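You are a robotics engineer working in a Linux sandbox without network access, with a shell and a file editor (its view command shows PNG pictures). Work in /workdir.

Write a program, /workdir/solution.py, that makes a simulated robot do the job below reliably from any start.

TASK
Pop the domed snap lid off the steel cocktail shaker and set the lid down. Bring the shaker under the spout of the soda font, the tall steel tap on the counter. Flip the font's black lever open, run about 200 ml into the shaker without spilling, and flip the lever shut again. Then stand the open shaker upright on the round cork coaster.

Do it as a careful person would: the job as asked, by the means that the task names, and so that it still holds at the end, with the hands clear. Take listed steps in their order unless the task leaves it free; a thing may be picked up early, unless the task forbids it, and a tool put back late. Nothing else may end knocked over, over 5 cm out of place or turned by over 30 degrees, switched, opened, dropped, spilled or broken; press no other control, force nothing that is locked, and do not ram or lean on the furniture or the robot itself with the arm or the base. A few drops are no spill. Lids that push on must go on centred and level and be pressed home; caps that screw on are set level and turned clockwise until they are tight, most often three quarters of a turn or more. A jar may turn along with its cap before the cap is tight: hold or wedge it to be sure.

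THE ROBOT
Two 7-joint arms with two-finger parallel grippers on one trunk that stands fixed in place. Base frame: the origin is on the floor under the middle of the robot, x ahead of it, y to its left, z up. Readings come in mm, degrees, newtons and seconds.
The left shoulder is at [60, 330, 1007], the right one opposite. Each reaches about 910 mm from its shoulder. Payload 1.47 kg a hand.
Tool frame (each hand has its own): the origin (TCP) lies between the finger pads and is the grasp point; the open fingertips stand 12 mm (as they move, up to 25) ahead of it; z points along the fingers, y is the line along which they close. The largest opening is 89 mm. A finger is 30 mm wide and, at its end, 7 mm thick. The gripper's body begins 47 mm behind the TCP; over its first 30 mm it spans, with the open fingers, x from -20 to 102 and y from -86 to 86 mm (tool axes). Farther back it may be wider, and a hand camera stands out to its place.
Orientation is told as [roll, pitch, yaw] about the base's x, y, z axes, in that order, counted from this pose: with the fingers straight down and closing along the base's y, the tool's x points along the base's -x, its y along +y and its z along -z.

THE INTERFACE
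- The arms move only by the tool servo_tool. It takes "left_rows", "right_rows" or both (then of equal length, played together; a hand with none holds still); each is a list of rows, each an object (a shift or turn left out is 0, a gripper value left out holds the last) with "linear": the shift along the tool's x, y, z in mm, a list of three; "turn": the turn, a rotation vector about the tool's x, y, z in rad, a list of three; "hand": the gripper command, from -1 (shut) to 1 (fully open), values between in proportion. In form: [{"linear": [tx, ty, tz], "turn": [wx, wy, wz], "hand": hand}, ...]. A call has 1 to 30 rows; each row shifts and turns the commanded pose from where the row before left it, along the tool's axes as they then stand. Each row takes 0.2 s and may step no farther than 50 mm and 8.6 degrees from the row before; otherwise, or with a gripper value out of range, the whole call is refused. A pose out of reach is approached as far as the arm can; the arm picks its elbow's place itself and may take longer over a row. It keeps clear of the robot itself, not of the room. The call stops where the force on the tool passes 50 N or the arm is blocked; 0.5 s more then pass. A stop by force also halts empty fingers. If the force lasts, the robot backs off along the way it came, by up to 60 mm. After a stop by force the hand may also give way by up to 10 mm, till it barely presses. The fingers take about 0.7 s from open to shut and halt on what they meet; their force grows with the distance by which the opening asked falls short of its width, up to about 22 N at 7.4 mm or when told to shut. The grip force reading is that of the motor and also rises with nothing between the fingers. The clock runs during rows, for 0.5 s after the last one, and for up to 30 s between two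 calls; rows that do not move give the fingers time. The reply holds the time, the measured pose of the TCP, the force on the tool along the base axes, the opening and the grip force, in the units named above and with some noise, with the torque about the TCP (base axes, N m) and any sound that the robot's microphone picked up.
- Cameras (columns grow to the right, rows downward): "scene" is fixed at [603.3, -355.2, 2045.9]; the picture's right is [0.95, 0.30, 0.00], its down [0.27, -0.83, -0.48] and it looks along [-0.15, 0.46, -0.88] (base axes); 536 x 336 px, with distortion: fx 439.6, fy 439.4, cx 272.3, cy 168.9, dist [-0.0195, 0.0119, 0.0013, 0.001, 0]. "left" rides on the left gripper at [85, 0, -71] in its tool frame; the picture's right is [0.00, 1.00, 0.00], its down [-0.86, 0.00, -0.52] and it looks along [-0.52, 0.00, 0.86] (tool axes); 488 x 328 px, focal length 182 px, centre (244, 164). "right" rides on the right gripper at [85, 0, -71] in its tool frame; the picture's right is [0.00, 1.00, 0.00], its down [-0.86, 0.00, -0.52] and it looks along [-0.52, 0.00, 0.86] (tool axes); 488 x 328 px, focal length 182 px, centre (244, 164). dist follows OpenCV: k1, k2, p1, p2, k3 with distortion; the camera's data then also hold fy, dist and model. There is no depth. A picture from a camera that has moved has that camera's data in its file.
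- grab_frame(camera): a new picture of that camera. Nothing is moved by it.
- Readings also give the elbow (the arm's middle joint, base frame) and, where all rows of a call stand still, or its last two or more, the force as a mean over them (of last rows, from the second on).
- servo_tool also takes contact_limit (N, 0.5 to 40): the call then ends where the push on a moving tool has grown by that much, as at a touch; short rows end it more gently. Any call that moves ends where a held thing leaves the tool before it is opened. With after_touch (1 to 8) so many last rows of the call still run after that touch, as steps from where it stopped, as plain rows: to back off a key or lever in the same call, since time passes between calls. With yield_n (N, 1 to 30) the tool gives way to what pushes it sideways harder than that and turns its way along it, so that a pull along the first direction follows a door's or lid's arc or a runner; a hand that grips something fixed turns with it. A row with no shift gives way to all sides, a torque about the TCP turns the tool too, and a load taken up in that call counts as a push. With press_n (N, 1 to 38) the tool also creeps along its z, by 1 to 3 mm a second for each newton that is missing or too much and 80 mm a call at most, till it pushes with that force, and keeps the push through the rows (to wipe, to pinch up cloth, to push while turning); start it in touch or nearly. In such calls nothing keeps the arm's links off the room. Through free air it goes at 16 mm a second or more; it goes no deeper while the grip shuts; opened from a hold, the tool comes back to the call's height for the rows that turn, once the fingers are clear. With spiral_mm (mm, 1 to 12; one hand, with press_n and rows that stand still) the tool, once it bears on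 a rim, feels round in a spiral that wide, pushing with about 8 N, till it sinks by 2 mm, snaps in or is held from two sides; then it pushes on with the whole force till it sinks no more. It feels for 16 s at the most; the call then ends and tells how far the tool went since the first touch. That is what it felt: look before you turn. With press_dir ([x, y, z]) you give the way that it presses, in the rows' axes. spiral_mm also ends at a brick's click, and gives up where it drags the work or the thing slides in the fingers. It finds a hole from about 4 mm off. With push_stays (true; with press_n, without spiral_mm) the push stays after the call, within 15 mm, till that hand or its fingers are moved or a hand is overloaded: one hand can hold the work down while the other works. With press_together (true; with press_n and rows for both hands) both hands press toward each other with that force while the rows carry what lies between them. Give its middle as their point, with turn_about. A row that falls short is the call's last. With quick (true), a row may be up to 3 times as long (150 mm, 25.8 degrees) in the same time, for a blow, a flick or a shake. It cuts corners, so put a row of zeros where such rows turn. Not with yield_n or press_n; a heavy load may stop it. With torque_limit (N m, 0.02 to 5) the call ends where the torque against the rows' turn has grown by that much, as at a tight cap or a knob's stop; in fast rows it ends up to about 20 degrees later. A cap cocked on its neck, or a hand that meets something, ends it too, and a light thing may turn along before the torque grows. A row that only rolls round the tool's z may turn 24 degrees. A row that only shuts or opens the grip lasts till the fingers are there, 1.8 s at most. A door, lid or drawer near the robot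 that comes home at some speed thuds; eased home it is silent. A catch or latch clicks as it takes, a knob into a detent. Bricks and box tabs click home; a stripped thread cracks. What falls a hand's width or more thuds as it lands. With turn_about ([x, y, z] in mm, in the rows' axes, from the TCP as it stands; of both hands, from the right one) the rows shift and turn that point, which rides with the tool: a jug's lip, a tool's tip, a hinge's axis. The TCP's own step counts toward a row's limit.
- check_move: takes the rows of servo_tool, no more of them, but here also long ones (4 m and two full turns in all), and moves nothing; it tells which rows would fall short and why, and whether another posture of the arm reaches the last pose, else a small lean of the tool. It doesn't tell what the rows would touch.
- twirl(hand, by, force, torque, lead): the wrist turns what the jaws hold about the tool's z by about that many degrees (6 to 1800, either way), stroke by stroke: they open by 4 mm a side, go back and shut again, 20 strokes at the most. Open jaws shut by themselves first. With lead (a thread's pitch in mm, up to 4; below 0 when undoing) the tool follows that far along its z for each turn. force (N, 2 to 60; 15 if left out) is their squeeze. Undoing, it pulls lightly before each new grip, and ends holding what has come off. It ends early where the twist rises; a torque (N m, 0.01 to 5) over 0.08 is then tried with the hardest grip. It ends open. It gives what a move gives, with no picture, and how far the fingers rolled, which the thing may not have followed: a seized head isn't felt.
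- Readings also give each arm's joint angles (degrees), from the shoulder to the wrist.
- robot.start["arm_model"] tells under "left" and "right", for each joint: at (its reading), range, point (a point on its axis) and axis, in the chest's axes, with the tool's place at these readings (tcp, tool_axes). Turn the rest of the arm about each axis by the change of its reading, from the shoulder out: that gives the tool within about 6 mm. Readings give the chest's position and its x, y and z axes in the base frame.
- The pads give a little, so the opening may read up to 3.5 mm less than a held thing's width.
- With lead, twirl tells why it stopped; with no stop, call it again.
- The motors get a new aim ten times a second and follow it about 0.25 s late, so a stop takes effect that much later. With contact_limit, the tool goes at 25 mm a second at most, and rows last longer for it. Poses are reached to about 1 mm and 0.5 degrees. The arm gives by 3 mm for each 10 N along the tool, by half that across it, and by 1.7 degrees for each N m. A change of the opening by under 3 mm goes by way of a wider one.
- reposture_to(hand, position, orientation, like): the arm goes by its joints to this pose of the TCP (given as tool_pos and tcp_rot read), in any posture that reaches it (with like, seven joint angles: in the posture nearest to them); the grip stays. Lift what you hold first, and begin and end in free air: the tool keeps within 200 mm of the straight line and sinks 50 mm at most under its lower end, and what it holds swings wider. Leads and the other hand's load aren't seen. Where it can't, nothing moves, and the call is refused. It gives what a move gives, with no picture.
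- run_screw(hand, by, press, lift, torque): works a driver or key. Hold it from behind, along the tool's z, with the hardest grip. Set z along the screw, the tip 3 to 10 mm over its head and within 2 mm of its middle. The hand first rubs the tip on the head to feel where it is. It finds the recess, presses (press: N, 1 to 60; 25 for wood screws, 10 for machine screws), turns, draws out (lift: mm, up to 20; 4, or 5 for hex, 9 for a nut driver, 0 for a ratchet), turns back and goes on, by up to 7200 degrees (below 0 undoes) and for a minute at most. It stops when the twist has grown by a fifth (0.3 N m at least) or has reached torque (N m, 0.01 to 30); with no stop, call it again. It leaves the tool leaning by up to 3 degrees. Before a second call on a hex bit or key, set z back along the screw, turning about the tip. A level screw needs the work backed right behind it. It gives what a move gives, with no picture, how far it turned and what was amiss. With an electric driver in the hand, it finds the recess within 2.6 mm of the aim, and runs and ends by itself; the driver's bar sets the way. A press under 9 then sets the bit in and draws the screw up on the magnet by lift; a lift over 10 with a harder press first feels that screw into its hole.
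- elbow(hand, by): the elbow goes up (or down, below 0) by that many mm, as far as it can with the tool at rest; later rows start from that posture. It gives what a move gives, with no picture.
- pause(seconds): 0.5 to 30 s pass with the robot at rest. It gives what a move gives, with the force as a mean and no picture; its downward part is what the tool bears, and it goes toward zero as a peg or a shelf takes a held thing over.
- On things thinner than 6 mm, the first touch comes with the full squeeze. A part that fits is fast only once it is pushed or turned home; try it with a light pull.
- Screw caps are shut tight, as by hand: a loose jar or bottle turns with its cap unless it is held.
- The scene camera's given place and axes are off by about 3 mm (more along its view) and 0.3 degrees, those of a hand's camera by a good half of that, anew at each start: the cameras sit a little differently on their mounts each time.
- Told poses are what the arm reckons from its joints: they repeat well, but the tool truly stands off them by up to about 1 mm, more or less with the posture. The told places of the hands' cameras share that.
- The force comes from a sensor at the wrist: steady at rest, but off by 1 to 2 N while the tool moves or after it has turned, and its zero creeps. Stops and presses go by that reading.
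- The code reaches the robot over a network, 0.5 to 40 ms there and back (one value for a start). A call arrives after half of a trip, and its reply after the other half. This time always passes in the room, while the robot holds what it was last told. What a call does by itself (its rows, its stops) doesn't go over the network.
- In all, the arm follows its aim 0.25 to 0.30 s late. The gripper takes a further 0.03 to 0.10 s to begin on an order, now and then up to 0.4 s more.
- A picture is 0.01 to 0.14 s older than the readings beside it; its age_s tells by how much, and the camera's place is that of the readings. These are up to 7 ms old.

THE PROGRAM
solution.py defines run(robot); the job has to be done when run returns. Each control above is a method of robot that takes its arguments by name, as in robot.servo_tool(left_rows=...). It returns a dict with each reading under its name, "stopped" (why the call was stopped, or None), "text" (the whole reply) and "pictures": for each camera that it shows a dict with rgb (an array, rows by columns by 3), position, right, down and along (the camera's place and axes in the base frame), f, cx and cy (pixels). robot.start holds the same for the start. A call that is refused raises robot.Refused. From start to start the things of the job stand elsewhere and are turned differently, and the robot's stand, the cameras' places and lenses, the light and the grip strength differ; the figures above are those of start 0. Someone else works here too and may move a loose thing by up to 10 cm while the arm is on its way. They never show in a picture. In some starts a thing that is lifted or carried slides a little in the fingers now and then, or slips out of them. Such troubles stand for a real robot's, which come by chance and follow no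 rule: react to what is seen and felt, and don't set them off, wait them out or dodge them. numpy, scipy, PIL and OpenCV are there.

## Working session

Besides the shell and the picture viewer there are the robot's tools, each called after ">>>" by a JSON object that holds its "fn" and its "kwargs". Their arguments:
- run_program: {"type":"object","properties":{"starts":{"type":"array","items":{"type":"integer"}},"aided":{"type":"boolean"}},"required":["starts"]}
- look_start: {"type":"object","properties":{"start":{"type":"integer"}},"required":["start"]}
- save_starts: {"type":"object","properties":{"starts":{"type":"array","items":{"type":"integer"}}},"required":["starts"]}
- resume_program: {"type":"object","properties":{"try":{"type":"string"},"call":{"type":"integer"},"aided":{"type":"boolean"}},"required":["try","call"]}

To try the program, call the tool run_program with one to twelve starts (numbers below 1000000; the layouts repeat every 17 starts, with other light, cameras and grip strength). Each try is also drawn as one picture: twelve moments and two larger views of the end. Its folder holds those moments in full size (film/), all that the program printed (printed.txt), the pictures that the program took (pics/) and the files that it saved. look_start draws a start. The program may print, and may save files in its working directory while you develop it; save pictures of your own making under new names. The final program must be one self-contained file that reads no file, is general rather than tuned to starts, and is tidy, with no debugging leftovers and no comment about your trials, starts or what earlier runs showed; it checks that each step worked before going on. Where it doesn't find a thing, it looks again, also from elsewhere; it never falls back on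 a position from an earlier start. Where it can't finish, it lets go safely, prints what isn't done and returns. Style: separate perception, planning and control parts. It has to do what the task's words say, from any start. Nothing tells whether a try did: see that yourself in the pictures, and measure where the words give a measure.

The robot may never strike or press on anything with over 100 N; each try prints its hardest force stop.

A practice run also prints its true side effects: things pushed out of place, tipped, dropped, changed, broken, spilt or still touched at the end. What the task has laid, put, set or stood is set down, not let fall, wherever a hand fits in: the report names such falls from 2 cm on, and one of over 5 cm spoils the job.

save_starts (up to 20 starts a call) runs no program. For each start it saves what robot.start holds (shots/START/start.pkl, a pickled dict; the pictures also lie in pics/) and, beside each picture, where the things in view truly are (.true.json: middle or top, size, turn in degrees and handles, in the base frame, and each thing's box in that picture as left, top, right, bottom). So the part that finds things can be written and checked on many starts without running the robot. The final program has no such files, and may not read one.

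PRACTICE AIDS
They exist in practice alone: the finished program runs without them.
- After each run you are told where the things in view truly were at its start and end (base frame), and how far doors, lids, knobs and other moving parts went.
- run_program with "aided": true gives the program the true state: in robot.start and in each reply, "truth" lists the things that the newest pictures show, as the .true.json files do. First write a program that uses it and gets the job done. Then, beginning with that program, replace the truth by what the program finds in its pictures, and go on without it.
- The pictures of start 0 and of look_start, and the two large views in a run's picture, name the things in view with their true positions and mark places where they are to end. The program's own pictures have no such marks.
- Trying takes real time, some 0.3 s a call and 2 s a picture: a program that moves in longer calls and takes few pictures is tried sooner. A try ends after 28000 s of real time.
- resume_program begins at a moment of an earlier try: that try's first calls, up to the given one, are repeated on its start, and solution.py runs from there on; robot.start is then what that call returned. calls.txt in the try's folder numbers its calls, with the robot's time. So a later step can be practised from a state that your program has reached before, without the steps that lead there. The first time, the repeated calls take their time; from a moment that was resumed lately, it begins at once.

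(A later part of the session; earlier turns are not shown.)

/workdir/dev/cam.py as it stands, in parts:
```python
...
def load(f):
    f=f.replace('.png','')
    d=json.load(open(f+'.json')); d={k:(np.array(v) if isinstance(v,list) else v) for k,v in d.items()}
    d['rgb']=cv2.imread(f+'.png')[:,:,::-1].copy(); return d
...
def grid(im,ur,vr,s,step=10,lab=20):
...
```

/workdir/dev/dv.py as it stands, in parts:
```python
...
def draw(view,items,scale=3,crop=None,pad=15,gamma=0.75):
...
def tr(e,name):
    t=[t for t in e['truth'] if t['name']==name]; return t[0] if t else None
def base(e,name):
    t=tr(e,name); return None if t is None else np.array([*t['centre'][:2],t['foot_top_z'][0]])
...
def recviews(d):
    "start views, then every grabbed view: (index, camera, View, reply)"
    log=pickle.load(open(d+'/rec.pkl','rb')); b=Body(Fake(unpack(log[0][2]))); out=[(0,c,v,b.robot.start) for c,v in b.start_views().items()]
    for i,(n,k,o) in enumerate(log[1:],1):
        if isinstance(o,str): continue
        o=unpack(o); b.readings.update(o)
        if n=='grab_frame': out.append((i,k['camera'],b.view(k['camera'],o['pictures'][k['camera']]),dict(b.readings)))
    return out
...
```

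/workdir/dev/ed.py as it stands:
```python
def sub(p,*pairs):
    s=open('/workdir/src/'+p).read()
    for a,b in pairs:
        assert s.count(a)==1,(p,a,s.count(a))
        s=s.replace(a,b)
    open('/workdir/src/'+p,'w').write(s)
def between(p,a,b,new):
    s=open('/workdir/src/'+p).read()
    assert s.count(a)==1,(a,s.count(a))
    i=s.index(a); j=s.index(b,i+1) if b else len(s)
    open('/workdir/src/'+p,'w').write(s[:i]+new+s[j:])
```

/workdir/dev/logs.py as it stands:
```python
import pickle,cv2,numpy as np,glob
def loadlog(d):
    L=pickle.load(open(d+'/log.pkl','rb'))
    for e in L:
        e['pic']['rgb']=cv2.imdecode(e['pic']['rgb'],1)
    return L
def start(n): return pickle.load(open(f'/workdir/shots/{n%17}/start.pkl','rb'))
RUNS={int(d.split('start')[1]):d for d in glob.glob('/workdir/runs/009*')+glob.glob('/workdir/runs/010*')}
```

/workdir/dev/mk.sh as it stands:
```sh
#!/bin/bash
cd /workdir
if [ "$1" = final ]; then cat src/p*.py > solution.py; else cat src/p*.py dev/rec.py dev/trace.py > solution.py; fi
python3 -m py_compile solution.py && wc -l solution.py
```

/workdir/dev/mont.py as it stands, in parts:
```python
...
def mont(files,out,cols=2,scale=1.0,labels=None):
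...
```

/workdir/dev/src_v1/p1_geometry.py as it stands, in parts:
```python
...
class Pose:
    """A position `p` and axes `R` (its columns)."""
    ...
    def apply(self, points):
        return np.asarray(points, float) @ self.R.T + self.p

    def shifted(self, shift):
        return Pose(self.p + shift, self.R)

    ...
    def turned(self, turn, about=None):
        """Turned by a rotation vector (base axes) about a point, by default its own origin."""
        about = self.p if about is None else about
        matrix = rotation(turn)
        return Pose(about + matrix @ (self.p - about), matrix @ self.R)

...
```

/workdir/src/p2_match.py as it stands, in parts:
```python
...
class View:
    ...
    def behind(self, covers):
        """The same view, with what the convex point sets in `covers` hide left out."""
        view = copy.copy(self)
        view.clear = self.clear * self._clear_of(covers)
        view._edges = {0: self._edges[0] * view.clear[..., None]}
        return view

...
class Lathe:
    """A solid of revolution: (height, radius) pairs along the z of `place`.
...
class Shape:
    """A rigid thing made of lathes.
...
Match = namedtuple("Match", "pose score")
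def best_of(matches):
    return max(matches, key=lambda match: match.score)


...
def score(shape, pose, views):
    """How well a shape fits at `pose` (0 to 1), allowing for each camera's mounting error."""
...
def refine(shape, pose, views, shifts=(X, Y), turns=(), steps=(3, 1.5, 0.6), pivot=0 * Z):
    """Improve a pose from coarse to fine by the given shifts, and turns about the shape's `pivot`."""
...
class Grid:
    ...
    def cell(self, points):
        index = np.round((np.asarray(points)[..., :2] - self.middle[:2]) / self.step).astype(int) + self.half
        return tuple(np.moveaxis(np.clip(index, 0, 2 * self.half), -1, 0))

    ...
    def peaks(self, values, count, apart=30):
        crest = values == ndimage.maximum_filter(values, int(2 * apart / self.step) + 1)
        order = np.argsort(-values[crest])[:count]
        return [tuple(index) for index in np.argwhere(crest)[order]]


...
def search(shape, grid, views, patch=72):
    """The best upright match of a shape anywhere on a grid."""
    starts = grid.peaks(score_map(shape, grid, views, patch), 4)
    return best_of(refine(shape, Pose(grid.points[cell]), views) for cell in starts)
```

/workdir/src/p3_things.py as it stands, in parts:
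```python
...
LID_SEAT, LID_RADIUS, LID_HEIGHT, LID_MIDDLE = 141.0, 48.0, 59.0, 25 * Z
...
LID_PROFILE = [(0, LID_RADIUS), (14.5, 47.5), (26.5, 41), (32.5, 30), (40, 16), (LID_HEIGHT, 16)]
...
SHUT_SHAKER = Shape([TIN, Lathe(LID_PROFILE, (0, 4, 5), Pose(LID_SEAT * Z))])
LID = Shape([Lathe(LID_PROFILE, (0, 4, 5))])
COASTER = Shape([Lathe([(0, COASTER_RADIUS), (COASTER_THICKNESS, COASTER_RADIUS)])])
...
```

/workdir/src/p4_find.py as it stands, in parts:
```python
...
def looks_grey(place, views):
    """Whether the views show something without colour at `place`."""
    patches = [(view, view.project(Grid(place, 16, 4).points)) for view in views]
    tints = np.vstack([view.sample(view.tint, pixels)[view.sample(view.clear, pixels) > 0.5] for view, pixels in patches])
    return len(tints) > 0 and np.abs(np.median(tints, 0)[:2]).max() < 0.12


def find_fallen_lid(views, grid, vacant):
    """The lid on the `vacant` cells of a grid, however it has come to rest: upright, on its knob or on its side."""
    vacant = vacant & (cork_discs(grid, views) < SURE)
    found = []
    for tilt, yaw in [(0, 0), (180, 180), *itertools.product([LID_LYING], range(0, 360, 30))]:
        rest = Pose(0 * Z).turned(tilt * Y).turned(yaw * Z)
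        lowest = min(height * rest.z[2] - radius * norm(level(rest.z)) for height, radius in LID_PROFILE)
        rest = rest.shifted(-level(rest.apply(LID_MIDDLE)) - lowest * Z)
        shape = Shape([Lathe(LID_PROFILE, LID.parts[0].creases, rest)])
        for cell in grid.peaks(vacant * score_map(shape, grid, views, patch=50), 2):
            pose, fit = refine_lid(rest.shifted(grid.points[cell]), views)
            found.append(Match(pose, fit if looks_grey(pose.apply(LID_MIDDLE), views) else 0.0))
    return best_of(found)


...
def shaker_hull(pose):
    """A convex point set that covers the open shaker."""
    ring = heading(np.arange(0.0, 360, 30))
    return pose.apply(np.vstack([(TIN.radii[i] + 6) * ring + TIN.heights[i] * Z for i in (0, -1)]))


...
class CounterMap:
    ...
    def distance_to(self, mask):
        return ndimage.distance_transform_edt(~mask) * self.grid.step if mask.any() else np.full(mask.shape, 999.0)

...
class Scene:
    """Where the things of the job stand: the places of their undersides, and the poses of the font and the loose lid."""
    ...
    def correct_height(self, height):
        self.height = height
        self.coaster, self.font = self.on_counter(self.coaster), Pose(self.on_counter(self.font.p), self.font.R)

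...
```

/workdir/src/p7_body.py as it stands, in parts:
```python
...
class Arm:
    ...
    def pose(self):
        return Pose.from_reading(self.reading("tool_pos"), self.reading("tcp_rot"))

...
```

View /workdir/view/m.png

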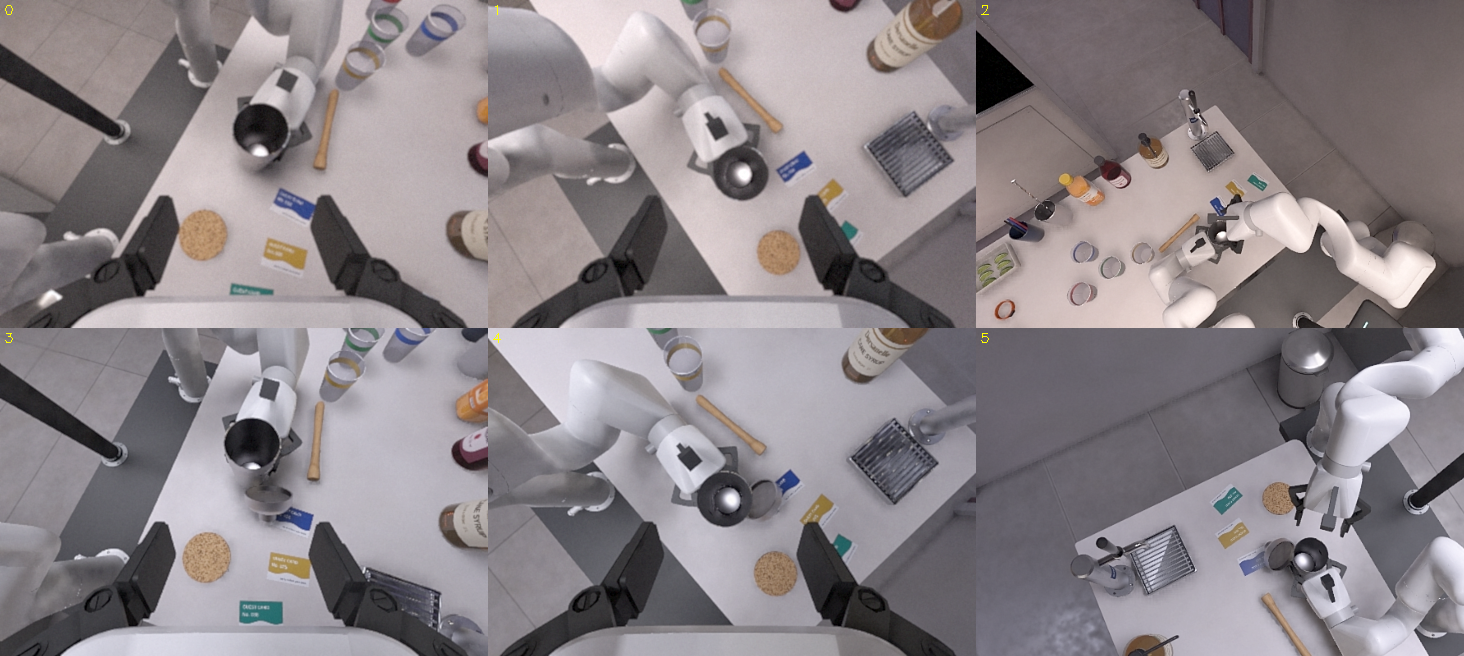

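```bash
cd /workdir; cat > dev/w20.py <<'EOF'
exec(open('/workdir/dev/dv.py').read())
import re,time
np.set_printoptions(suppress=True,precision=2,linewidth=200); ims=[]
for d in sys.argv[1:]:
    R=recviews(d); T=open(d+'/trace.txt').read()
    m=re.search(r'find_lid\((\[.*?\])\).*#(\d+)-',T); k=int(m.group(2))
    V=[r[2] for r in R if r[0]<=7]; sc=Scene(V,V[-3:]); sc.correct_height(900.5)
    rs=[r for r in R if r[0]>k][:4]; V=[r[2] for r in rs]
    l=[x for x in [tr(r[3],'shaker lid') for r in rs] if x][0]
    s=[base(r[3],'cocktail shaker') for r in rs]; s=[x for x in s if x is not None][0]
    V=[v.behind([shaker_hull(Pose(s))]) for v in V]
    c=np.array(l['centre']); out=[]
    for yaw in range(0,360,15):
        p=Pose(0*Z).turned(125*Y).turned(yaw*Z); p=p.shifted(c-p.apply(28*Z))
        out.append(refine(LID,p,V,(X,Y,Z),[2*Z],steps=(1.5,.6),pivot=LID_MIDDLE))
    m=best_of(out); cell=sc.map.grid.cell(c)
    print(d[-11:],l['centre'],m.pose.apply(28*Z),m.pose.z,round(m.score,2),[round(score(LID,m.pose,[v]),2) for v in V],'top',sc.map.top[cell],'tall',sc.map.distance_to(sc.map.tall)[cell])
    ims+=[draw(v,[(LID,m.pose)],crop=(300,300),pad=25) for v in V[:2]]
mont(ims[:16],'view/m.png',4,1)
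EOF
python3 dev/w20.py runs/023_start7 runs/022_start0
```

```text
/023_start7 [419.0, -44.0, 931.0] [417.25 -41.58 928.9 ] [ 0.23 -0.79 -0.57] 0.42 [0.37, 0.46, 0.05, 0.43] top True tall 304.138126514911
/022_start0 [270.0, 109.0, 932.0] [270.61 111.79 940.7 ] [ 0.21 -0.79 -0.57] 0.45 [0.43, 0.54, 0.04, 0.47] top True tall 341.2477106150311
```

View /workdir/view/m.png

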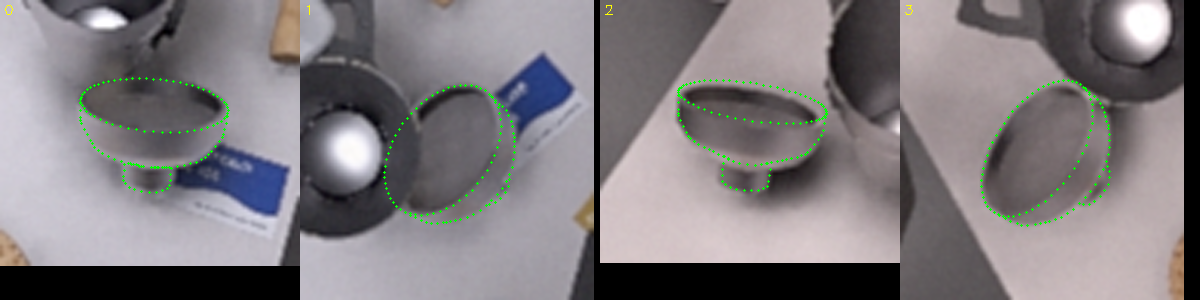

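```bash
cd /workdir; cat > /tmp/e.py <<'EOF'
exec(open('/workdir/dev/ed.py').read())
sub('p3_things.py',("LID = Shape([Lathe(LID_PROFILE, (0, 4, 5))])","LID = Shape([Lathe(LID_PROFILE, (0, 4, 5))], shown=0.7)"))
sub('p4_find.py',("range(0, 360, 30))]:\n        rest","range(0, 360, 15))]:\n        rest"),
("shape = Shape([Lathe(LID_PROFILE, LID.parts[0].creases, rest)])","shape = Shape([Lathe(LID_PROFILE, LID.parts[0].creases, rest)], shown=LID.shown)"))
EOF
python3 /tmp/e.py; python3 dev/w18.py runs/023_start{0,1,5,7,10,12} runs/022_start{0,2,9,14,5} runs/020_start25
```

```text
/023_start0 ([321.0, 64.0, 931.0], 125) [320.42  66.7  933.22] [-0.8  -0.17 -0.57] 0.51 [0.54, 0.46, 0.03, 0.49] 15.8
/023_start1 ([437.0, 31.0, 930.0], 178) [436.4  31.1 931.5] [-0.  0. -1.] 0.64 [0.62, 0.63, 0.14, 0.33] 16.2
/023_start5 None [439.72 249.5  933.22] [-0.82 -0.07 -0.57] 0.22 [0.19, 0.21, 0.0, 0.2] 16.0
/023_start7 ([419.0, -44.0, 931.0], 125) [416.24 -41.37 933.22] [ 0.21 -0.79 -0.57] 0.42 [0.33, 0.39, 0.15, 0.41] 16.1
023_start10 ([328.0, 6.0, 932.0], 125) [323.25   6.22 933.22] [ 0.82 -0.03 -0.57] 0.48 [0.52, 0.47, 0.28, 0.07] 14.8
023_start12 ([283.0, -214.0, 933.0], 4) [443.27 233.43 933.22] [-0.82  0.04 -0.57] 0.3 [0.2, 0.35, 0.0, 0.3] 13.7
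/022_start0 ([270.0, 109.0, 932.0], 125) [283.4 113.4 931.5] [-0.  0. -1.] 0.43 [0.45, 0.36, 0.2, 0.47] 13.7
/022_start2 ([541.0, 131.0, 932.0], 125) [542.29 135.74 933.22] [ 0.04 -0.82 -0.57] 0.44 [0.47, 0.48, 0.0, 0.38] 13.2
/022_start9 ([283.0, 11.0, 932.0], 125) [284.13  11.64 933.22] [-0.79  0.21 -0.57] 0.55 [0.57, 0.54, 0.07, 0.0] 13.8
022_start14 ([237.0, 67.0, 929.0], 180) [237.1  65.1 931.5] [-0.  0. -1.] 0.59 [0.58, 0.61, 0.43, 0.62] 13.7
/022_start5 ([-4.0, -94.0, 771.0], 125) [471.47 -19.45 933.22] [ 0.1   0.81 -0.57] 0.21 [0.2, 0.22, -0.0, 0.16] 13.6
020_start25 ([252.0, 33.0, 932.0], 125) [250.88  31.36 933.22] [ 0.23  0.79 -0.57] 0.45 [0.42, 0.55, 0.08, 0.37] 13.4
```

```bash
cd /workdir; cat > /tmp/e.py <<'EOF'
exec(open('/workdir/dev/ed.py').read())
sub('p4_find.py',('''            found.append(Match(pose, fit if looks_grey(pose.apply(LID_MIDDLE), views) else 0.0))
''','''            found.append(Match(pose, trust * fit if looks_grey(pose.apply(LID_MIDDLE), views) else 0.0))
'''),('''        for cell in grid.peaks(vacant * score_map''','''        trust = 0.8 if tilt == 180 else 1.0  # on its knob it shows a bare circle, which is easily fitted
        for cell in grid.peaks(vacant * score_map'''))
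EOF
python3 /tmp/e.py; python3 dev/w18.py runs/022_start{0,14}; dev/mk.sh; cp -r src dev/src_v2
```

```text
/022_start0 ([270.0, 109.0, 932.0], 125) [279.54 128.08 933.22] [-0.28  0.77 -0.57] 0.36 [0.4, 0.27, 0.03, 0.38] 15.2
022_start14 ([237.0, 67.0, 929.0], 180) [237.1  65.1 931.5] [-0.  0. -1.] 0.47 [0.58, 0.61, 0.43, 0.62] 13.6
1687 solution.py
```

>>> {"fn": "run_program", "kwargs": {"starts": [30,31,32,33,34,35,36,37,38,39,40,41]}}

```text
start 30: the program ran to its end; ended at 196 s after 121 calls; force stops 0; side effects: none; picture: runs/024_start30/film.png
truly, at the start (base frame, mm): cocktail shaker middle [360.0, 70.0, 975.0], turned -90.0 degrees; coaster middle [330.0, -130.0, 903.0], turned -90.0 degrees; yellow-banded cup middle [490.0, 350.0, 941.0], turned -90.0 degrees; shaker lid middle [360.0, 70.0, 1069.0], turned -90.0 degrees; green-banded cup middle [515.0, 470.0, 941.0], turned -90.0 degrees; muddler middle [485.0, 200.0, 914.0], turned -82.0 degrees; red-banded cup middle [500.0, 600.0, 941.0], turned -90.0 degrees; blue-banded cup middle [630.0, 530.0, 941.0], turned -90.0 degrees; lid middle [840.0, 280.0, 1118.0], turned -98.0 degrees; lid middle [840.0, 410.0, 1129.0], turned -85.0 degrees
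truly, at the end (base frame, mm): cocktail shaker middle [333.0, -126.0, 981.0], turned -128.0 degrees; coaster middle [330.0, -130.0, 903.0], turned -90.0 degrees; shaker lid middle [270.0, -19.0, 929.0], turned -87.0 degrees; guest card middle [480.0, 0.0, 900.0], turned -1.0 degrees; guest card middle [500.0, -100.0, 900.0], turned 8.0 degrees; guest card middle [470.0, -200.0, 900.0], turned 17.0 degrees; muddler middle [485.0, 200.0, 914.0], turned -82.0 degrees; soda font lever middle [765.0, -120.0, 1246.0], turned to 0.0 degrees (shut 0.0, open 40.0); drip tray grate middle [710.0, -120.0, 911.0], turned -90.0 degrees; soda font drip tray middle [710.0, -120.0, 909.0], turned -90.0 degrees; syrup pump middle [811.0, 100.0, 1115.0], slid to -0.0 (shut 0.0, open 20.0)
truly, parts that move: soda font lever turns from 0 (shut) to 40 (open) degrees: 0 at the start, 0 to 37.9 on the way, 0 at the end; syrup pump slides from 0 (shut) to 20 (open) mm: -0 at the start, -0 to -0 on the way, -0 at the end
The filled shaker stands on the coaster.

start 31: the program ran to its end; ended at 187 s after 117 calls; force stops 0; side effects: none; picture: runs/024_start31/film.png
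truly, at the start (base frame, mm): cocktail shaker middle [360.0, 120.0, 975.0], turned -90.0 degrees; coaster middle [330.0, -80.0, 903.0], turned -90.0 degrees; shaker lid middle [360.0, 120.0, 1069.0], turned -90.0 degrees; yellow-banded cup middle [490.0, 400.0, 941.0], turned -90.0 degrees; muddler middle [485.0, 250.0, 914.0], turned -82.0 degrees; green-banded cup middle [515.0, 520.0, 941.0], turned -90.0 degrees; guest card middle [470.0, -150.0, 900.0], turned 17.0 degrees
truly, at the end (base frame, mm): cocktail shaker middle [333.0, -81.0, 981.0], turned -112.0 degrees; coaster middle [330.0, -80.0, 903.0], turned -90.0 degrees; shaker lid middle [271.0, 32.0, 929.0], turned -88.0 degrees; guest card middle [480.0, 50.0, 900.0], turned -1.0 degrees; guest card middle [500.0, -50.0, 900.0], turned 8.0 degrees; guest card middle [470.0, -150.0, 900.0], turned 17.0 degrees; muddler middle [485.0, 250.0, 914.0], turned -82.0 degrees; soda font lever middle [765.0, -70.0, 1246.0], turned to 0.1 degrees (shut 0.0, open 40.0); drip tray grate middle [710.0, -70.0, 911.0], turned -90.0 degrees; soda font drip tray middle [710.0, -70.0, 909.0], turned -90.0 degrees
truly, parts that move: soda font lever turns from 0 (shut) to 40 (open) degrees: 0 at the start, 0 to 37.8 on the way, 0.1 at the end; syrup pump slides from 0 (shut) to 20 (open) mm: -0 at the start, -0 to -0 on the way, -0 at the end
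The filled shaker stands on the coaster.

start 32: the program ran to its end; ended at 185 s after 116 calls; force stops 0; side effects: none; picture: runs/024_start32/film.png
truly, at the start (base frame, mm): cocktail shaker middle [410.0, 120.0, 975.0], turned -90.0 degrees; coaster middle [380.0, -80.0, 903.0], turned -90.0 degrees; shaker lid middle [410.0, 120.0, 1069.0], turned -90.0 degrees; yellow-banded cup middle [540.0, 400.0, 941.0], turned -90.0 degrees; muddler middle [535.0, 250.0, 914.0], turned -82.0 degrees; green-banded cup middle [565.0, 520.0, 941.0], turned -90.0 degrees
truly, at the end (base frame, mm): cocktail shaker middle [378.0, -78.0, 981.0], turned -108.0 degrees; coaster middle [380.0, -80.0, 903.0], turned -90.0 degrees; shaker lid middle [315.0, 37.0, 929.0], turned -85.0 degrees; guest card middle [530.0, 50.0, 900.0], turned -1.0 degrees; guest card middle [550.0, -50.0, 900.0], turned 8.0 degrees; guest card middle [520.0, -150.0, 900.0], turned 17.0 degrees; muddler middle [535.0, 250.0, 914.0], turned -82.0 degrees; soda font lever middle [815.0, -70.0, 1246.0], turned to -0.0 degrees (shut 0.0, open 40.0); drip tray grate middle [760.0, -70.0, 911.0], turned -90.0 degrees; soda font drip tray middle [760.0, -70.0, 909.0], turned -90.0 degrees
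truly, parts that move: soda font lever turns from 0 (shut) to 40 (open) degrees: 0 at the start, 0 to 38.6 on the way, -0 at the end; syrup pump slides from 0 (shut) to 20 (open) mm: -0 at the start, -0 to -0 on the way, -0 at the end
The filled shaker stands on the coaster.

start 33: the program ran to its end; ended at 194 s after 124 calls; force stops 0; side effects: none; picture: runs/024_start33/film.png
truly, at the start (base frame, mm): cocktail shaker middle [360.0, 20.0, 975.0], turned -90.0 degrees; coaster middle [330.0, -180.0, 903.0], turned -90.0 degrees; yellow-banded cup middle [490.0, 300.0, 941.0], turned -90.0 degrees; green-banded cup middle [515.0, 420.0, 941.0], turned -90.0 degrees; shaker lid middle [360.0, 20.0, 1069.0], turned -90.0 degrees; red-banded cup middle [500.0, 550.0, 941.0], turned -90.0 degrees; muddler middle [485.0, 150.0, 914.0], turned -82.0 degrees; blue-banded cup middle [630.0, 480.0, 941.0], turned -90.0 degrees; lid middle [840.0, 230.0, 1118.0], turned -98.0 degrees
truly, at the end (base frame, mm): cocktail shaker middle [333.0, -181.0, 981.0], turned -116.0 degrees; coaster middle [330.0, -180.0, 903.0], turned -90.0 degrees; shaker lid middle [266.0, -60.0, 929.0], turned -86.0 degrees; guest card middle [480.0, -50.0, 900.0], turned -1.0 degrees; guest card middle [500.0, -150.0, 900.0], turned 8.0 degrees; guest card middle [470.0, -250.0, 900.0], turned 17.0 degrees; muddler middle [485.0, 150.0, 914.0], turned -82.0 degrees; soda font lever middle [765.0, -170.0, 1246.0], turned to 0.2 degrees (shut 0.0, open 40.0); drip tray grate middle [710.0, -170.0, 911.0], turned -90.0 degrees; soda font drip tray middle [710.0, -170.0, 909.0], turned -90.0 degrees
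truly, parts that move: soda font lever turns from 0 (shut) to 40 (open) degrees: 0 at the start, 0 to 38.7 on the way, 0.2 at the end; syrup pump slides from 0 (shut) to 20 (open) mm: -0 at the start, -0 to -0 on the way, -0 at the end
The filled shaker stands on the coaster.

start 34: the program ran to its end; ended at 202 s after 124 calls; force stops 0; side effects: none; picture: runs/024_start34/film.png
truly, at the start (base frame, mm): cocktail shaker middle [360.0, 170.0, 975.0], turned -90.0 degrees; coaster middle [330.0, -30.0, 903.0], turned -90.0 degrees; shaker lid middle [360.0, 170.0, 1069.0], turned -90.0 degrees; yellow-banded cup middle [490.0, 450.0, 941.0], turned -90.0 degrees; muddler middle [485.0, 300.0, 914.0], turned -82.0 degrees; green-banded cup middle [515.0, 570.0, 941.0], turned -90.0 degrees; guest card middle [470.0, -100.0, 900.0], turned 17.0 degrees; guest card middle [480.0, 100.0, 900.0], turned -1.0 degrees
truly, at the end (base frame, mm): cocktail shaker middle [334.0, -28.0, 981.0], turned -145.0 degrees; coaster middle [330.0, -30.0, 903.0], turned -90.0 degrees; guest card middle [480.0, 100.0, 900.0], turned -1.0 degrees; guest card middle [500.0, 0.0, 900.0], turned 8.0 degrees; shaker lid middle [266.0, 87.0, 929.0], turned -85.0 degrees; guest card middle [470.0, -100.0, 900.0], turned 17.0 degrees; muddler middle [485.0, 300.0, 914.0], turned -82.0 degrees; soda font lever middle [765.0, -20.0, 1246.0], turned to -0.0 degrees (shut 0.0, open 40.0); drip tray grate middle [710.0, -20.0, 911.0], turned -90.0 degrees; soda font drip tray middle [710.0, -20.0, 909.0], turned -90.0 degrees; syrup pump middle [811.0, 200.0, 1115.0], slid to -0.0 (shut 0.0, open 20.0)
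truly, parts that move: soda font lever turns from 0 (shut) to 40 (open) degrees: 0 at the start, 0 to 38.8 on the way, -0 at the end; syrup pump slides from 0 (shut) to 20 (open) mm: -0 at the start, -0 to -0 on the way, -0 at the end
The filled shaker stands on the coaster.

start 35: the program ran to its end; ended at 197 s after 122 calls; force stops 0; side effects: none; picture: runs/024_start35/film.png
truly, at the start (base frame, mm): cocktail shaker middle [360.0, 120.0, 975.0], turned -90.0 degrees; coaster middle [330.0, -80.0, 903.0], turned -90.0 degrees; shaker lid middle [360.0, 120.0, 1069.0], turned -90.0 degrees; yellow-banded cup middle [490.0, 400.0, 941.0], turned -90.0 degrees; muddler middle [485.0, 250.0, 914.0], turned -82.0 degrees; green-banded cup middle [515.0, 520.0, 941.0], turned -90.0 degrees
truly, at the end (base frame, mm): cocktail shaker middle [327.0, -79.0, 981.0], turned -122.0 degrees; coaster middle [330.0, -80.0, 903.0], turned -90.0 degrees; shaker lid middle [270.0, 36.0, 929.0], turned -87.0 degrees; guest card middle [480.0, 50.0, 900.0], turned -1.0 degrees; guest card middle [500.0, -50.0, 900.0], turned 8.0 degrees; guest card middle [470.0, -150.0, 900.0], turned 17.0 degrees; muddler middle [485.0, 250.0, 914.0], turned -82.0 degrees; soda font lever middle [765.0, -70.0, 1246.0], turned to 0.2 degrees (shut 0.0, open 40.0); drip tray grate middle [710.0, -70.0, 911.0], turned -90.0 degrees; soda font drip tray middle [710.0, -70.0, 909.0], turned -90.0 degrees; syrup pump middle [811.0, 150.0, 1115.0], slid to -0.0 (shut 0.0, open 20.0)
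truly, parts that move: soda font lever turns from 0 (shut) to 40 (open) degrees: 0 at the start, 0 to 38.5 on the way, 0.2 at the end; syrup pump slides from 0 (shut) to 20 (open) mm: -0 at the start, -0 to -0 on the way, -0 at the end
The filled shaker stands on the coaster.

start 36: the program ran to its end; ended at 191 s after 118 calls; force stops 0; side effects: none; picture: runs/024_start36/film.png
truly, at the start (base frame, mm): cocktail shaker middle [360.0, 70.0, 975.0], turned -90.0 degrees; coaster middle [330.0, -130.0, 903.0], turned -90.0 degrees; shaker lid middle [360.0, 70.0, 1069.0], turned -90.0 degrees; yellow-banded cup middle [490.0, 350.0, 941.0], turned -90.0 degrees; green-banded cup middle [515.0, 470.0, 941.0], turned -90.0 degrees; muddler middle [485.0, 200.0, 914.0], turned -82.0 degrees; red-banded cup middle [500.0, 600.0, 941.0], turned -90.0 degrees
truly, at the end (base frame, mm): cocktail shaker middle [333.0, -132.0, 981.0], turned -110.0 degrees; coaster middle [330.0, -130.0, 903.0], turned -90.0 degrees; shaker lid middle [272.0, -23.0, 929.0], turned -89.0 degrees; guest card middle [480.0, 0.0, 900.0], turned -1.0 degrees; guest card middle [500.0, -100.0, 900.0], turned 8.0 degrees; guest card middle [470.0, -200.0, 900.0], turned 17.0 degrees; muddler middle [485.0, 200.0, 914.0], turned -82.0 degrees; soda font lever middle [765.0, -120.0, 1246.0], turned to 0.0 degrees (shut 0.0, open 40.0); drip tray grate middle [710.0, -120.0, 911.0], turned -90.0 degrees; soda font drip tray middle [710.0, -120.0, 909.0], turned -90.0 degrees
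truly, parts that move: soda font lever turns from 0 (shut) to 40 (open) degrees: 0 at the start, 0 to 38.6 on the way, 0 at the end; syrup pump slides from 0 (shut) to 20 (open) mm: -0 at the start, -0 to -0 on the way, -0 at the end
The filled shaker stands on the coaster.

start 37: the program ran to its end; ended at 204 s after 124 calls; force stops 0; side effects: none; picture: runs/024_start37/film.png
truly, at the start (base frame, mm): cocktail shaker middle [360.0, 170.0, 975.0], turned -90.0 degrees; coaster middle [330.0, -30.0, 903.0], turned -90.0 degrees; shaker lid middle [360.0, 170.0, 1069.0], turned -90.0 degrees; guest card middle [470.0, -100.0, 900.0], turned 17.0 degrees
truly, at the end (base frame, mm): cocktail shaker middle [332.0, -24.0, 981.0], turned -125.0 degrees; coaster middle [330.0, -30.0, 903.0], turned -90.0 degrees; shaker lid middle [261.0, 95.0, 929.0], turned -85.0 degrees; guest card middle [480.0, 100.0, 900.0], turned -1.0 degrees; guest card middle [500.0, 0.0, 900.0], turned 8.0 degrees; guest card middle [470.0, -100.0, 900.0], turned 17.0 degrees; muddler middle [485.0, 300.0, 914.0], turned -82.0 degrees; soda font lever middle [765.0, -20.0, 1246.0], turned to -0.0 degrees (shut 0.0, open 40.0); drip tray grate middle [710.0, -20.0, 911.0], turned -90.0 degrees; soda font drip tray middle [710.0, -20.0, 909.0], turned -90.0 degrees
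truly, parts that move: soda font lever turns from 0 (shut) to 40 (open) degrees: 0 at the start, 0 to 38.7 on the way, -0 at the end; syrup pump slides from 0 (shut) to 20 (open) mm: -0 at the start, -0 to -0 on the way, -0 at the end
The filled shaker stands on the coaster.

start 38: the program ran to its end; ended at 193 s after 124 calls; force stops 0; side effects: none; picture: runs/024_start38/film.png
truly, at the start (base frame, mm): cocktail shaker middle [460.0, 120.0, 975.0], turned -90.0 degrees; coaster middle [430.0, -80.0, 903.0], turned -90.0 degrees; shaker lid middle [460.0, 120.0, 1069.0], turned -90.0 degrees; yellow-banded cup middle [590.0, 400.0, 941.0], turned -90.0 degrees; muddler middle [585.0, 250.0, 914.0], turned -82.0 degrees; guest card middle [570.0, -150.0, 900.0], turned 17.0 degrees
truly, at the end (base frame, mm): cocktail shaker middle [430.0, -78.0, 981.0], turned -103.0 degrees; coaster middle [430.0, -80.0, 903.0], turned -90.0 degrees; shaker lid middle [361.0, 45.0, 929.0], turned -86.0 degrees; guest card middle [580.0, 50.0, 900.0], turned -1.0 degrees; guest card middle [600.0, -50.0, 900.0], turned 8.0 degrees; guest card middle [570.0, -150.0, 900.0], turned 17.0 degrees; muddler middle [585.0, 250.0, 914.0], turned -82.0 degrees; soda font lever middle [865.0, -70.0, 1246.0], turned to 0.0 degrees (shut 0.0, open 40.0); drip tray grate middle [810.0, -70.0, 911.0], turned -90.0 degrees; soda font drip tray middle [810.0, -70.0, 909.0], turned -90.0 degrees
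truly, parts that move: soda font lever turns from 0 (shut) to 40 (open) degrees: 0 at the start, 0 to 38.6 on the way, 0 at the end; syrup pump slides from 0 (shut) to 20 (open) mm: -0 at the start, -0 to -0 on the way, -0 at the end
The filled shaker stands on the coaster.

start 39: the program ran to its end; ended at 186 s after 118 calls; force stops 0; side effects: none; picture: runs/024_start39/film.png
truly, at the start (base frame, mm): cocktail shaker middle [360.0, 70.0, 975.0], turned -90.0 degrees; coaster middle [330.0, -130.0, 903.0], turned -90.0 degrees; shaker lid middle [360.0, 70.0, 1069.0], turned -90.0 degrees; yellow-banded cup middle [490.0, 350.0, 941.0], turned -90.0 degrees; green-banded cup middle [515.0, 470.0, 941.0], turned -90.0 degrees; muddler middle [485.0, 200.0, 914.0], turned -82.0 degrees; guest card middle [470.0, -200.0, 900.0], turned 17.0 degrees; red-banded cup middle [500.0, 600.0, 941.0], turned -90.0 degrees; guest card middle [500.0, -100.0, 900.0], turned 8.0 degrees
truly, at the end (base frame, mm): cocktail shaker middle [329.0, -129.0, 981.0], turned -119.0 degrees; coaster middle [330.0, -130.0, 903.0], turned -90.0 degrees; shaker lid middle [270.0, -19.0, 929.0], turned -88.0 degrees; guest card middle [480.0, 0.0, 900.0], turned -1.0 degrees; guest card middle [500.0, -100.0, 900.0], turned 8.0 degrees; guest card middle [470.0, -200.0, 900.0], turned 17.0 degrees; muddler middle [485.0, 200.0, 914.0], turned -82.0 degrees; soda font lever middle [765.0, -120.0, 1246.0], turned to 0.0 degrees (shut 0.0, open 40.0); drip tray grate middle [710.0, -120.0, 911.0], turned -90.0 degrees; soda font drip tray middle [710.0, -120.0, 909.0], turned -90.0 degrees
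truly, parts that move: soda font lever turns from 0 (shut) to 40 (open) degrees: 0 at the start, 0 to 38.4 on the way, 0 at the end; syrup pump slides from 0 (shut) to 20 (open) mm: -0 at the start, -0 to -0 on the way, -0 at the end
The filled shaker stands on the coaster.

start 40: the program ran to its end; ended at 191 s after 123 calls; force stops 0; side effects: none; picture: runs/024_start40/film.png
truly, at the start (base frame, mm): cocktail shaker middle [360.0, 20.0, 975.0], turned -90.0 degrees; coaster middle [330.0, -180.0, 903.0], turned -90.0 degrees; yellow-banded cup middle [490.0, 300.0, 941.0], turned -90.0 degrees; green-banded cup middle [515.0, 420.0, 941.0], turned -90.0 degrees; shaker lid middle [360.0, 20.0, 1069.0], turned -90.0 degrees; red-banded cup middle [500.0, 550.0, 941.0], turned -90.0 degrees; muddler middle [485.0, 150.0, 914.0], turned -82.0 degrees; blue-banded cup middle [630.0, 480.0, 941.0], turned -90.0 degrees; lid middle [840.0, 360.0, 1129.0], turned -85.0 degrees; lid middle [840.0, 230.0, 1118.0], turned -98.0 degrees
truly, at the end (base frame, mm): cocktail shaker middle [322.0, -179.0, 981.0], turned -118.0 degrees; coaster middle [330.0, -180.0, 903.0], turned -90.0 degrees; shaker lid middle [271.0, -70.0, 929.0], turned -90.0 degrees; guest card middle [480.0, -50.0, 900.0], turned -1.0 degrees; guest card middle [500.0, -150.0, 900.0], turned 8.0 degrees; guest card middle [470.0, -250.0, 900.0], turned 17.0 degrees; muddler middle [485.0, 150.0, 914.0], turned -82.0 degrees; soda font lever middle [764.0, -170.0, 1246.0], turned to 0.8 degrees (shut 0.0, open 40.0); drip tray grate middle [710.0, -170.0, 911.0], turned -90.0 degrees; soda font drip tray middle [710.0, -170.0, 909.0], turned -90.0 degrees
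truly, parts that move: soda font lever turns from 0 (shut) to 40 (open) degrees: 0 at the start, 0 to 38.4 on the way, 0.8 at the end; syrup pump slides from 0 (shut) to 20 (open) mm: -0 at the start, -0 to -0 on the way, -0 at the end
The filled shaker stands on the coaster.

start 41: the program ran to its end; ended at 189 s after 120 calls; force stops 0; side effects: none; picture: runs/024_start41/film.png
truly, at the start (base frame, mm): cocktail shaker middle [360.0, 20.0, 975.0], turned -90.0 degrees; coaster middle [330.0, -180.0, 903.0], turned -90.0 degrees; yellow-banded cup middle [490.0, 300.0, 941.0], turned -90.0 degrees; shaker lid middle [360.0, 20.0, 1069.0], turned -90.0 degrees; green-banded cup middle [515.0, 420.0, 941.0], turned -90.0 degrees; muddler middle [485.0, 150.0, 914.0], turned -82.0 degrees; red-banded cup middle [500.0, 550.0, 941.0], turned -90.0 degrees; blue-banded cup middle [630.0, 480.0, 941.0], turned -90.0 degrees
truly, at the end (base frame, mm): cocktail shaker middle [334.0, -179.0, 981.0], turned -116.0 degrees; coaster middle [330.0, -180.0, 903.0], turned -90.0 degrees; shaker lid middle [272.0, -68.0, 929.0], turned -89.0 degrees; guest card middle [480.0, -50.0, 900.0], turned -1.0 degrees; guest card middle [500.0, -150.0, 900.0], turned 8.0 degrees; guest card middle [470.0, -250.0, 900.0], turned 17.0 degrees; muddler middle [485.0, 150.0, 914.0], turned -82.0 degrees; soda font lever middle [765.0, -170.0, 1246.0], turned to -0.0 degrees (shut 0.0, open 40.0); drip tray grate middle [710.0, -170.0, 911.0], turned -90.0 degrees; soda font drip tray middle [710.0, -170.0, 909.0], turned -90.0 degrees
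truly, parts that move: soda font lever turns from 0 (shut) to 40 (open) degrees: 0 at the start, 0 to 38 on the way, -0 at the end; syrup pump slides from 0 (shut) to 20 (open) mm: -0 at the start, -0 to -0 on the way, -0 at the end
The filled shaker stands on the coaster.
```

```bash
cd /workdir; for s in $(seq 30 41); do echo -n "$s: "; grep -h 'weigh(\|run_soda' runs/024_start$s/trace.txt | sed 's/ *#.*//; s/^ *//' | tr '\n' ' '; echo; done; sed -n '/^fill/,$p' runs/024_start40/trace.txt | sed 's/\.0\([],]\)/\1/g; s/\[View[View,]*\],*//' | cut -c1-190; grep -c 'regrip' runs/024*/trace.txt | tr '\n' ' '
```

```text
30: weigh(8) -> 206.0 run_soda(200.0,206.0) -> 201.6 weigh(2.0) -> 234.6 weigh(0.8) -> 306.0 weigh(8) -> 363.1 
31: weigh(8) -> 164.2 run_soda(200.0,164.2) -> 201.6 weigh(2.0) -> 240.7 weigh(0.9) -> 312.1 weigh(8) -> 356.0 
32: weigh(8) -> 153.0 run_soda(200.0,153.0) -> 201.6 weigh(2.0) -> 242.8 weigh(0.9) -> 300.9 weigh(8) -> 369.2 
33: weigh(8) -> 186.7 run_soda(200.0,186.7) -> 201.6 weigh(2.0) -> 264.2 weigh(0.8) -> 329.5 weigh(8) -> 385.6 
34: weigh(8) -> 153.0 run_soda(200.0,153.0) -> 201.6 weigh(2.0) -> 221.3 weigh(0.8) -> 291.7 weigh(8) -> 365.2 
35: weigh(8) -> 183.6 run_soda(200.0,183.6) -> 201.6 weigh(2.0) -> 254.0 weigh(1.0) -> 337.6 weigh(8) -> 386.6 
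36: weigh(8) -> 180.5 run_soda(200.0,180.5) -> 201.6 weigh(2.0) -> 247.9 weigh(0.9) -> 330.5 weigh(8) -> 357.0 
37: weigh(8) -> 173.4 run_soda(200.0,173.4) -> 201.6 weigh(2.0) -> 234.6 weigh(0.7) -> 308.0 weigh(8) -> 371.3 
38: weigh(8) -> 183.6 run_soda(200.0,183.6) -> 201.6 weigh(2.0) -> 285.6 weigh(0.6) -> 370.3 weigh(8) -> 374.3 
39: weigh(8) -> 179.5 run_soda(200.0,179.5) -> 201.6 weigh(2.0) -> 279.5 weigh(0.9) -> 358.0 weigh(8) -> 381.5 
40: weigh(8) -> 169.3 run_soda(200.0,169.3) -> 201.6 weigh(2.0) -> 249.9 weigh(0.8) -> 325.4 weigh(8) -> 380.5 
41: weigh(8) -> 199.9 run_soda(200.0,199.9) -> 201.6 weigh(2.0) -> 284.6 weigh(0.9) -> 357.0 weigh(8) -> 383.5 
fill() -> None  #74-88 t140 w75.2/88.8
  take_lever() -> None  #74-77 t112 w75.2/22.4
  weigh(8) -> 169.3  #77-78 t120 w75.2/22.4
  run_soda(200,169.3) -> 201.6  #78-84 t137 w75.2/22.7
    flip(0,39.0) -> None  #78-79 t122 w75.2/22.4
    weigh(2.0) -> 249.9  #79-80 t124 w75.2/22.4
    weigh(0.8) -> 325.4  #80-81 t126 w75.2/22.4
    shut_lever(39.0) -> None  #81-83 t128 w75.2/22.4
      flip(39,1) -> None  #81-82 t127 w75.2/22.4
      STOP right stopped in row 3 (right hand): the force on the tool changed by as much as was asked; the commanded  at P([760.3, -171.6, 1262.6] z[0.92, 0.17, -0.35]) F[1, -2.6, 0.9] #83
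    weigh(8) -> 380.5  #83-84 t137 w75.2/22.7
  leave_lever() -> None  #84-86 t140 w75.2/88.8
  see_lever_shut() -> None  #86-88 t140 w75.2/88.8
    lever_angle(P([710.5, -167.5, 900.7] z[0, 0, 1]),) -> 2.0  #88-88 t140 w75.2/88.8
serve() -> None  #88-123 t191 w88.8/88.8
  lift() -> None  #88-90 t142 w75.2/88.8
    inspect() -> None  #88-89 t140 w75.2/88.8
      see_shaker() -> P([-62.9, 0.2, 13.2] z[0.99, -0, -0.1])  #88-89 t140 w75.2/88.8
        find_in_hand(View,P([707.5, -164.6, 992.7] z[0.39, -0.92, -0.11]),75.2) -> M(P([709.6, -170.7, 928.8] z[0, -0, 1]),0.66)  #89-89 t140 w75.2/88.8
  carry([653.1, -28.9, 900.7],-67.5) -> None  #90-96 t152 w75.2/88.8
  go(P([320.6, -313.5, 1190.7] z[0.01, 0.71, -0.71])) -> True  #96-97 t155 w75.2/88.8
  sight_coaster() -> [325, -180, 900.7]  #97-98 t155 w75.2/88.8
    find_coaster([Grid]) -> M(P([325, -180, 900.7] z[0, 0, 1]),0.75)  #98-98 t155 w75.2/88.8
  holding_yaw([325, -180, 900.7],55,[73.3, 49.2, -69.3, 111, 139.6, 85.3, -118.4]) -> -117.6  #98-98 t155 w75.2/88.8
  carry([325, -180, 900.7],-117.6) -> None  #98-113 t181 w75.2/88.8
  lift() -> None  #113-115 t182 w75.2/88.8
    inspect() -> None  #113-114 t181 w75.2/88.8
      see_shaker() -> P([-63.2, -2, 13.2] z[0.99, -0, -0.11])  #113-114 t181 w75.2/88.8
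        find_in_hand(View,P([326.4, -175.4, 996.4] z[-0.46, -0.88, -0.11]),75.2) -> M(P([325.4, -182.1, 932.2] z[-0, 0, 1]),0.51)  #114-114 t181 w75.2/88.8
  sight_coaster() -> [325, -178.5, 900.7]  #115-116 t182 w75.2/88.8
    find_coaster([Grid]) -> M(P([325, -178.5, 900.7] z[0, 0, 1]),0.71)  #116-116 t182 w75.2/88.8
  put_down([325, -178.5, 906.7]) -> True  #116-118 t187 w88.8/88.8
    STOP left stopped in row 16 (left hand): the force on the tool changed by as much as was asked; the commanded  at P([324, -173.6, 971.3] z[-0.46, -0.88, -0.11]) F[0.1, 0, -3] #117
  back_off() -> None  #118-119 t189 w88.8/88.8
  find_near(Shape,[324.8, -178.5, 906.7],140.0) -> M(P([316.4, -178.5, 906.7] z[0, 0, 1]),0.39)  #121-121 t189 w88.8/88.8
  sight_coaster() -> [324, -177.5, 900.7]  #121-122 t189 w88.8/88.8
    find_coaster([Grid]) -> M(P([324, -177.5, 900.7] z[0, 0, 1]),0.69)  #122-122 t189 w88.8/88.8
runs/024_start30/trace.txt:0 runs/024_start31/trace.txt:0 runs/024_start32/trace.txt:0 runs/024_start33/trace.txt:0 runs/024_start34/trace.txt:0 runs/024_start35/trace.txt:0 runs/024_start36/trace.txt:0 runs/024_start37/trace.txt:0 runs/024_start38/trace.txt:0 runs/024_start39/trace.txt:0 runs/024_start40/trace.txt:0 runs/024_start41/trace.txt:0 
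```

View /workdir/runs/024_start40/film.png

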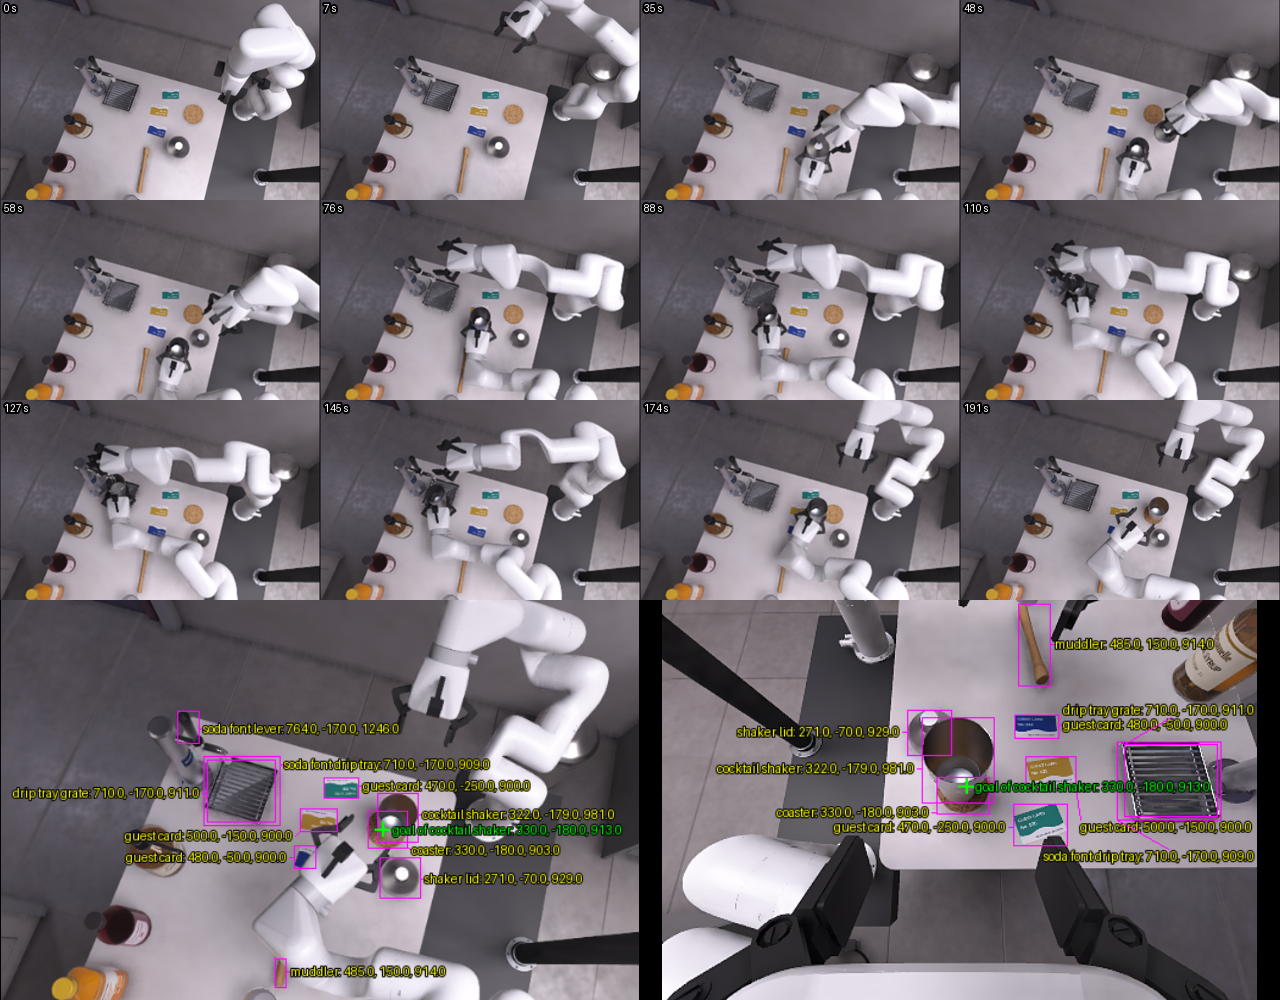

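```bash
cd /workdir; cat > dev/w21.py <<'EOF'
import re,sys,json,numpy as np,pickle
np.set_printoptions(suppress=True,precision=1,linewidth=200)
for d in sys.argv[1:]:
    n=int(d.split('start')[-1]); T=open(d+'/trace.txt').read()
    c=np.array([t for t in json.load(open(f'/workdir/shots/{n%17}/pics/000_scene.true.json'))['things'] if t['name']=='coaster'][0]['centre'][:2])
    cs=[np.array(eval(m))[:2]-c for m in re.findall(r'find_coaster.*?M\(P\((\[.*?\])',T)]
    sh=np.array(eval(re.findall(r'find_near.*?M\(P\((\[.*?\])',T)[-1]))[:2]-c
    st=re.findall(r'flip\(39.*\n(.*)',T)[-1]
    print(n,*cs,'shaker seen',sh,re.findall(r'row \d+|F\[.*?\]',st),re.findall(r'lever_angle.*-> (\S+)',T))
EOF
python3 dev/w21.py runs/024*
```

```text
30 [-0.5  2. ] [ 3.  -0.5] [2.5 1. ] [2.  1.5] shaker seen [2.8 4.2] ['row 3', 'F[-1.8, 3.1, 0.3]'] ['1.0']
31 [1.  0.5] [ 2.5 -2.5] [ 2.  -0.5] [1. 0.] shaker seen [ 4.9 -3. ] ['row 3', 'F[-0.5, 1.0, 2.1]'] ['0.0']
32 [ 0.  -0.5] [0.5 0. ] [0.  1.5] [0.  1.5] shaker seen [-2.9  2.1] ['row 2', 'F[-1.0, 3.2, 0.6]'] ['0.0']
33 [0.5 1. ] [ 3. -1.] [2.5 1. ] [2.5 1. ] shaker seen [ 3.  -1.4] ['row 3', 'F[-0.8, 1.4, 2.0]'] ['1.0']
34 [0.5 1. ] [ 2.  -0.5] [2. 0.] [1.5 0.5] shaker seen [3.9 2.3] ['row 3', 'F[0.2, 0.1, 1.9]'] ['0.0']
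35 [-0.5 -0.5] [-0.5  1.5] [-0.5  3.5] [-1.5  3.5] shaker seen [-3.5  1.3] ['row 4', 'F[-0.8, -2.1, 1.2]'] ['-1.0']
36 [2.  6.5] [ 1. -4.] [ 0.5 -2. ] [ 0.  -1.5] shaker seen [ 3.  -4.4] ['row 3', 'F[-0.6, -0.6, 1.5]'] ['1.0']
37 [-2.   0.5] [ 1.  -1.5] [ 1.5 -0.5] [ 1.  -0.5] shaker seen [2.  5.1] ['row 3', 'F[-0.9, 3.0, 1.6]'] ['0.0']
38 [ 0.5 -2.5] [ 1. -1.] [1.5 0.5] [0.  0.5] shaker seen [-0.3  2.2] ['row 3', 'F[-3.9, -2.4, 0.3]'] ['0.0']
39 [-1.  3.] [-0.5 -1. ] [-1.  1.] [-1.5  1. ] shaker seen [-1.8  0.2] ['row 3', 'F[-3.4, -2.6, 0.0]'] ['0.0']
40 [-7.5 -3.5] [-5.  0.] [-5.   1.5] [-6.   2.5] shaker seen [-13.6   1.5] ['row 3', 'F[1.0, -2.6, 0.9]'] ['2.0']
41 [3.5 0.5] [ 2. -1.] [ 2. -1.] [1. 0.] shaker seen [5.3 1.1] ['row 3', 'F[-0.6, 1.5, 0.6]'] ['0.0']
```

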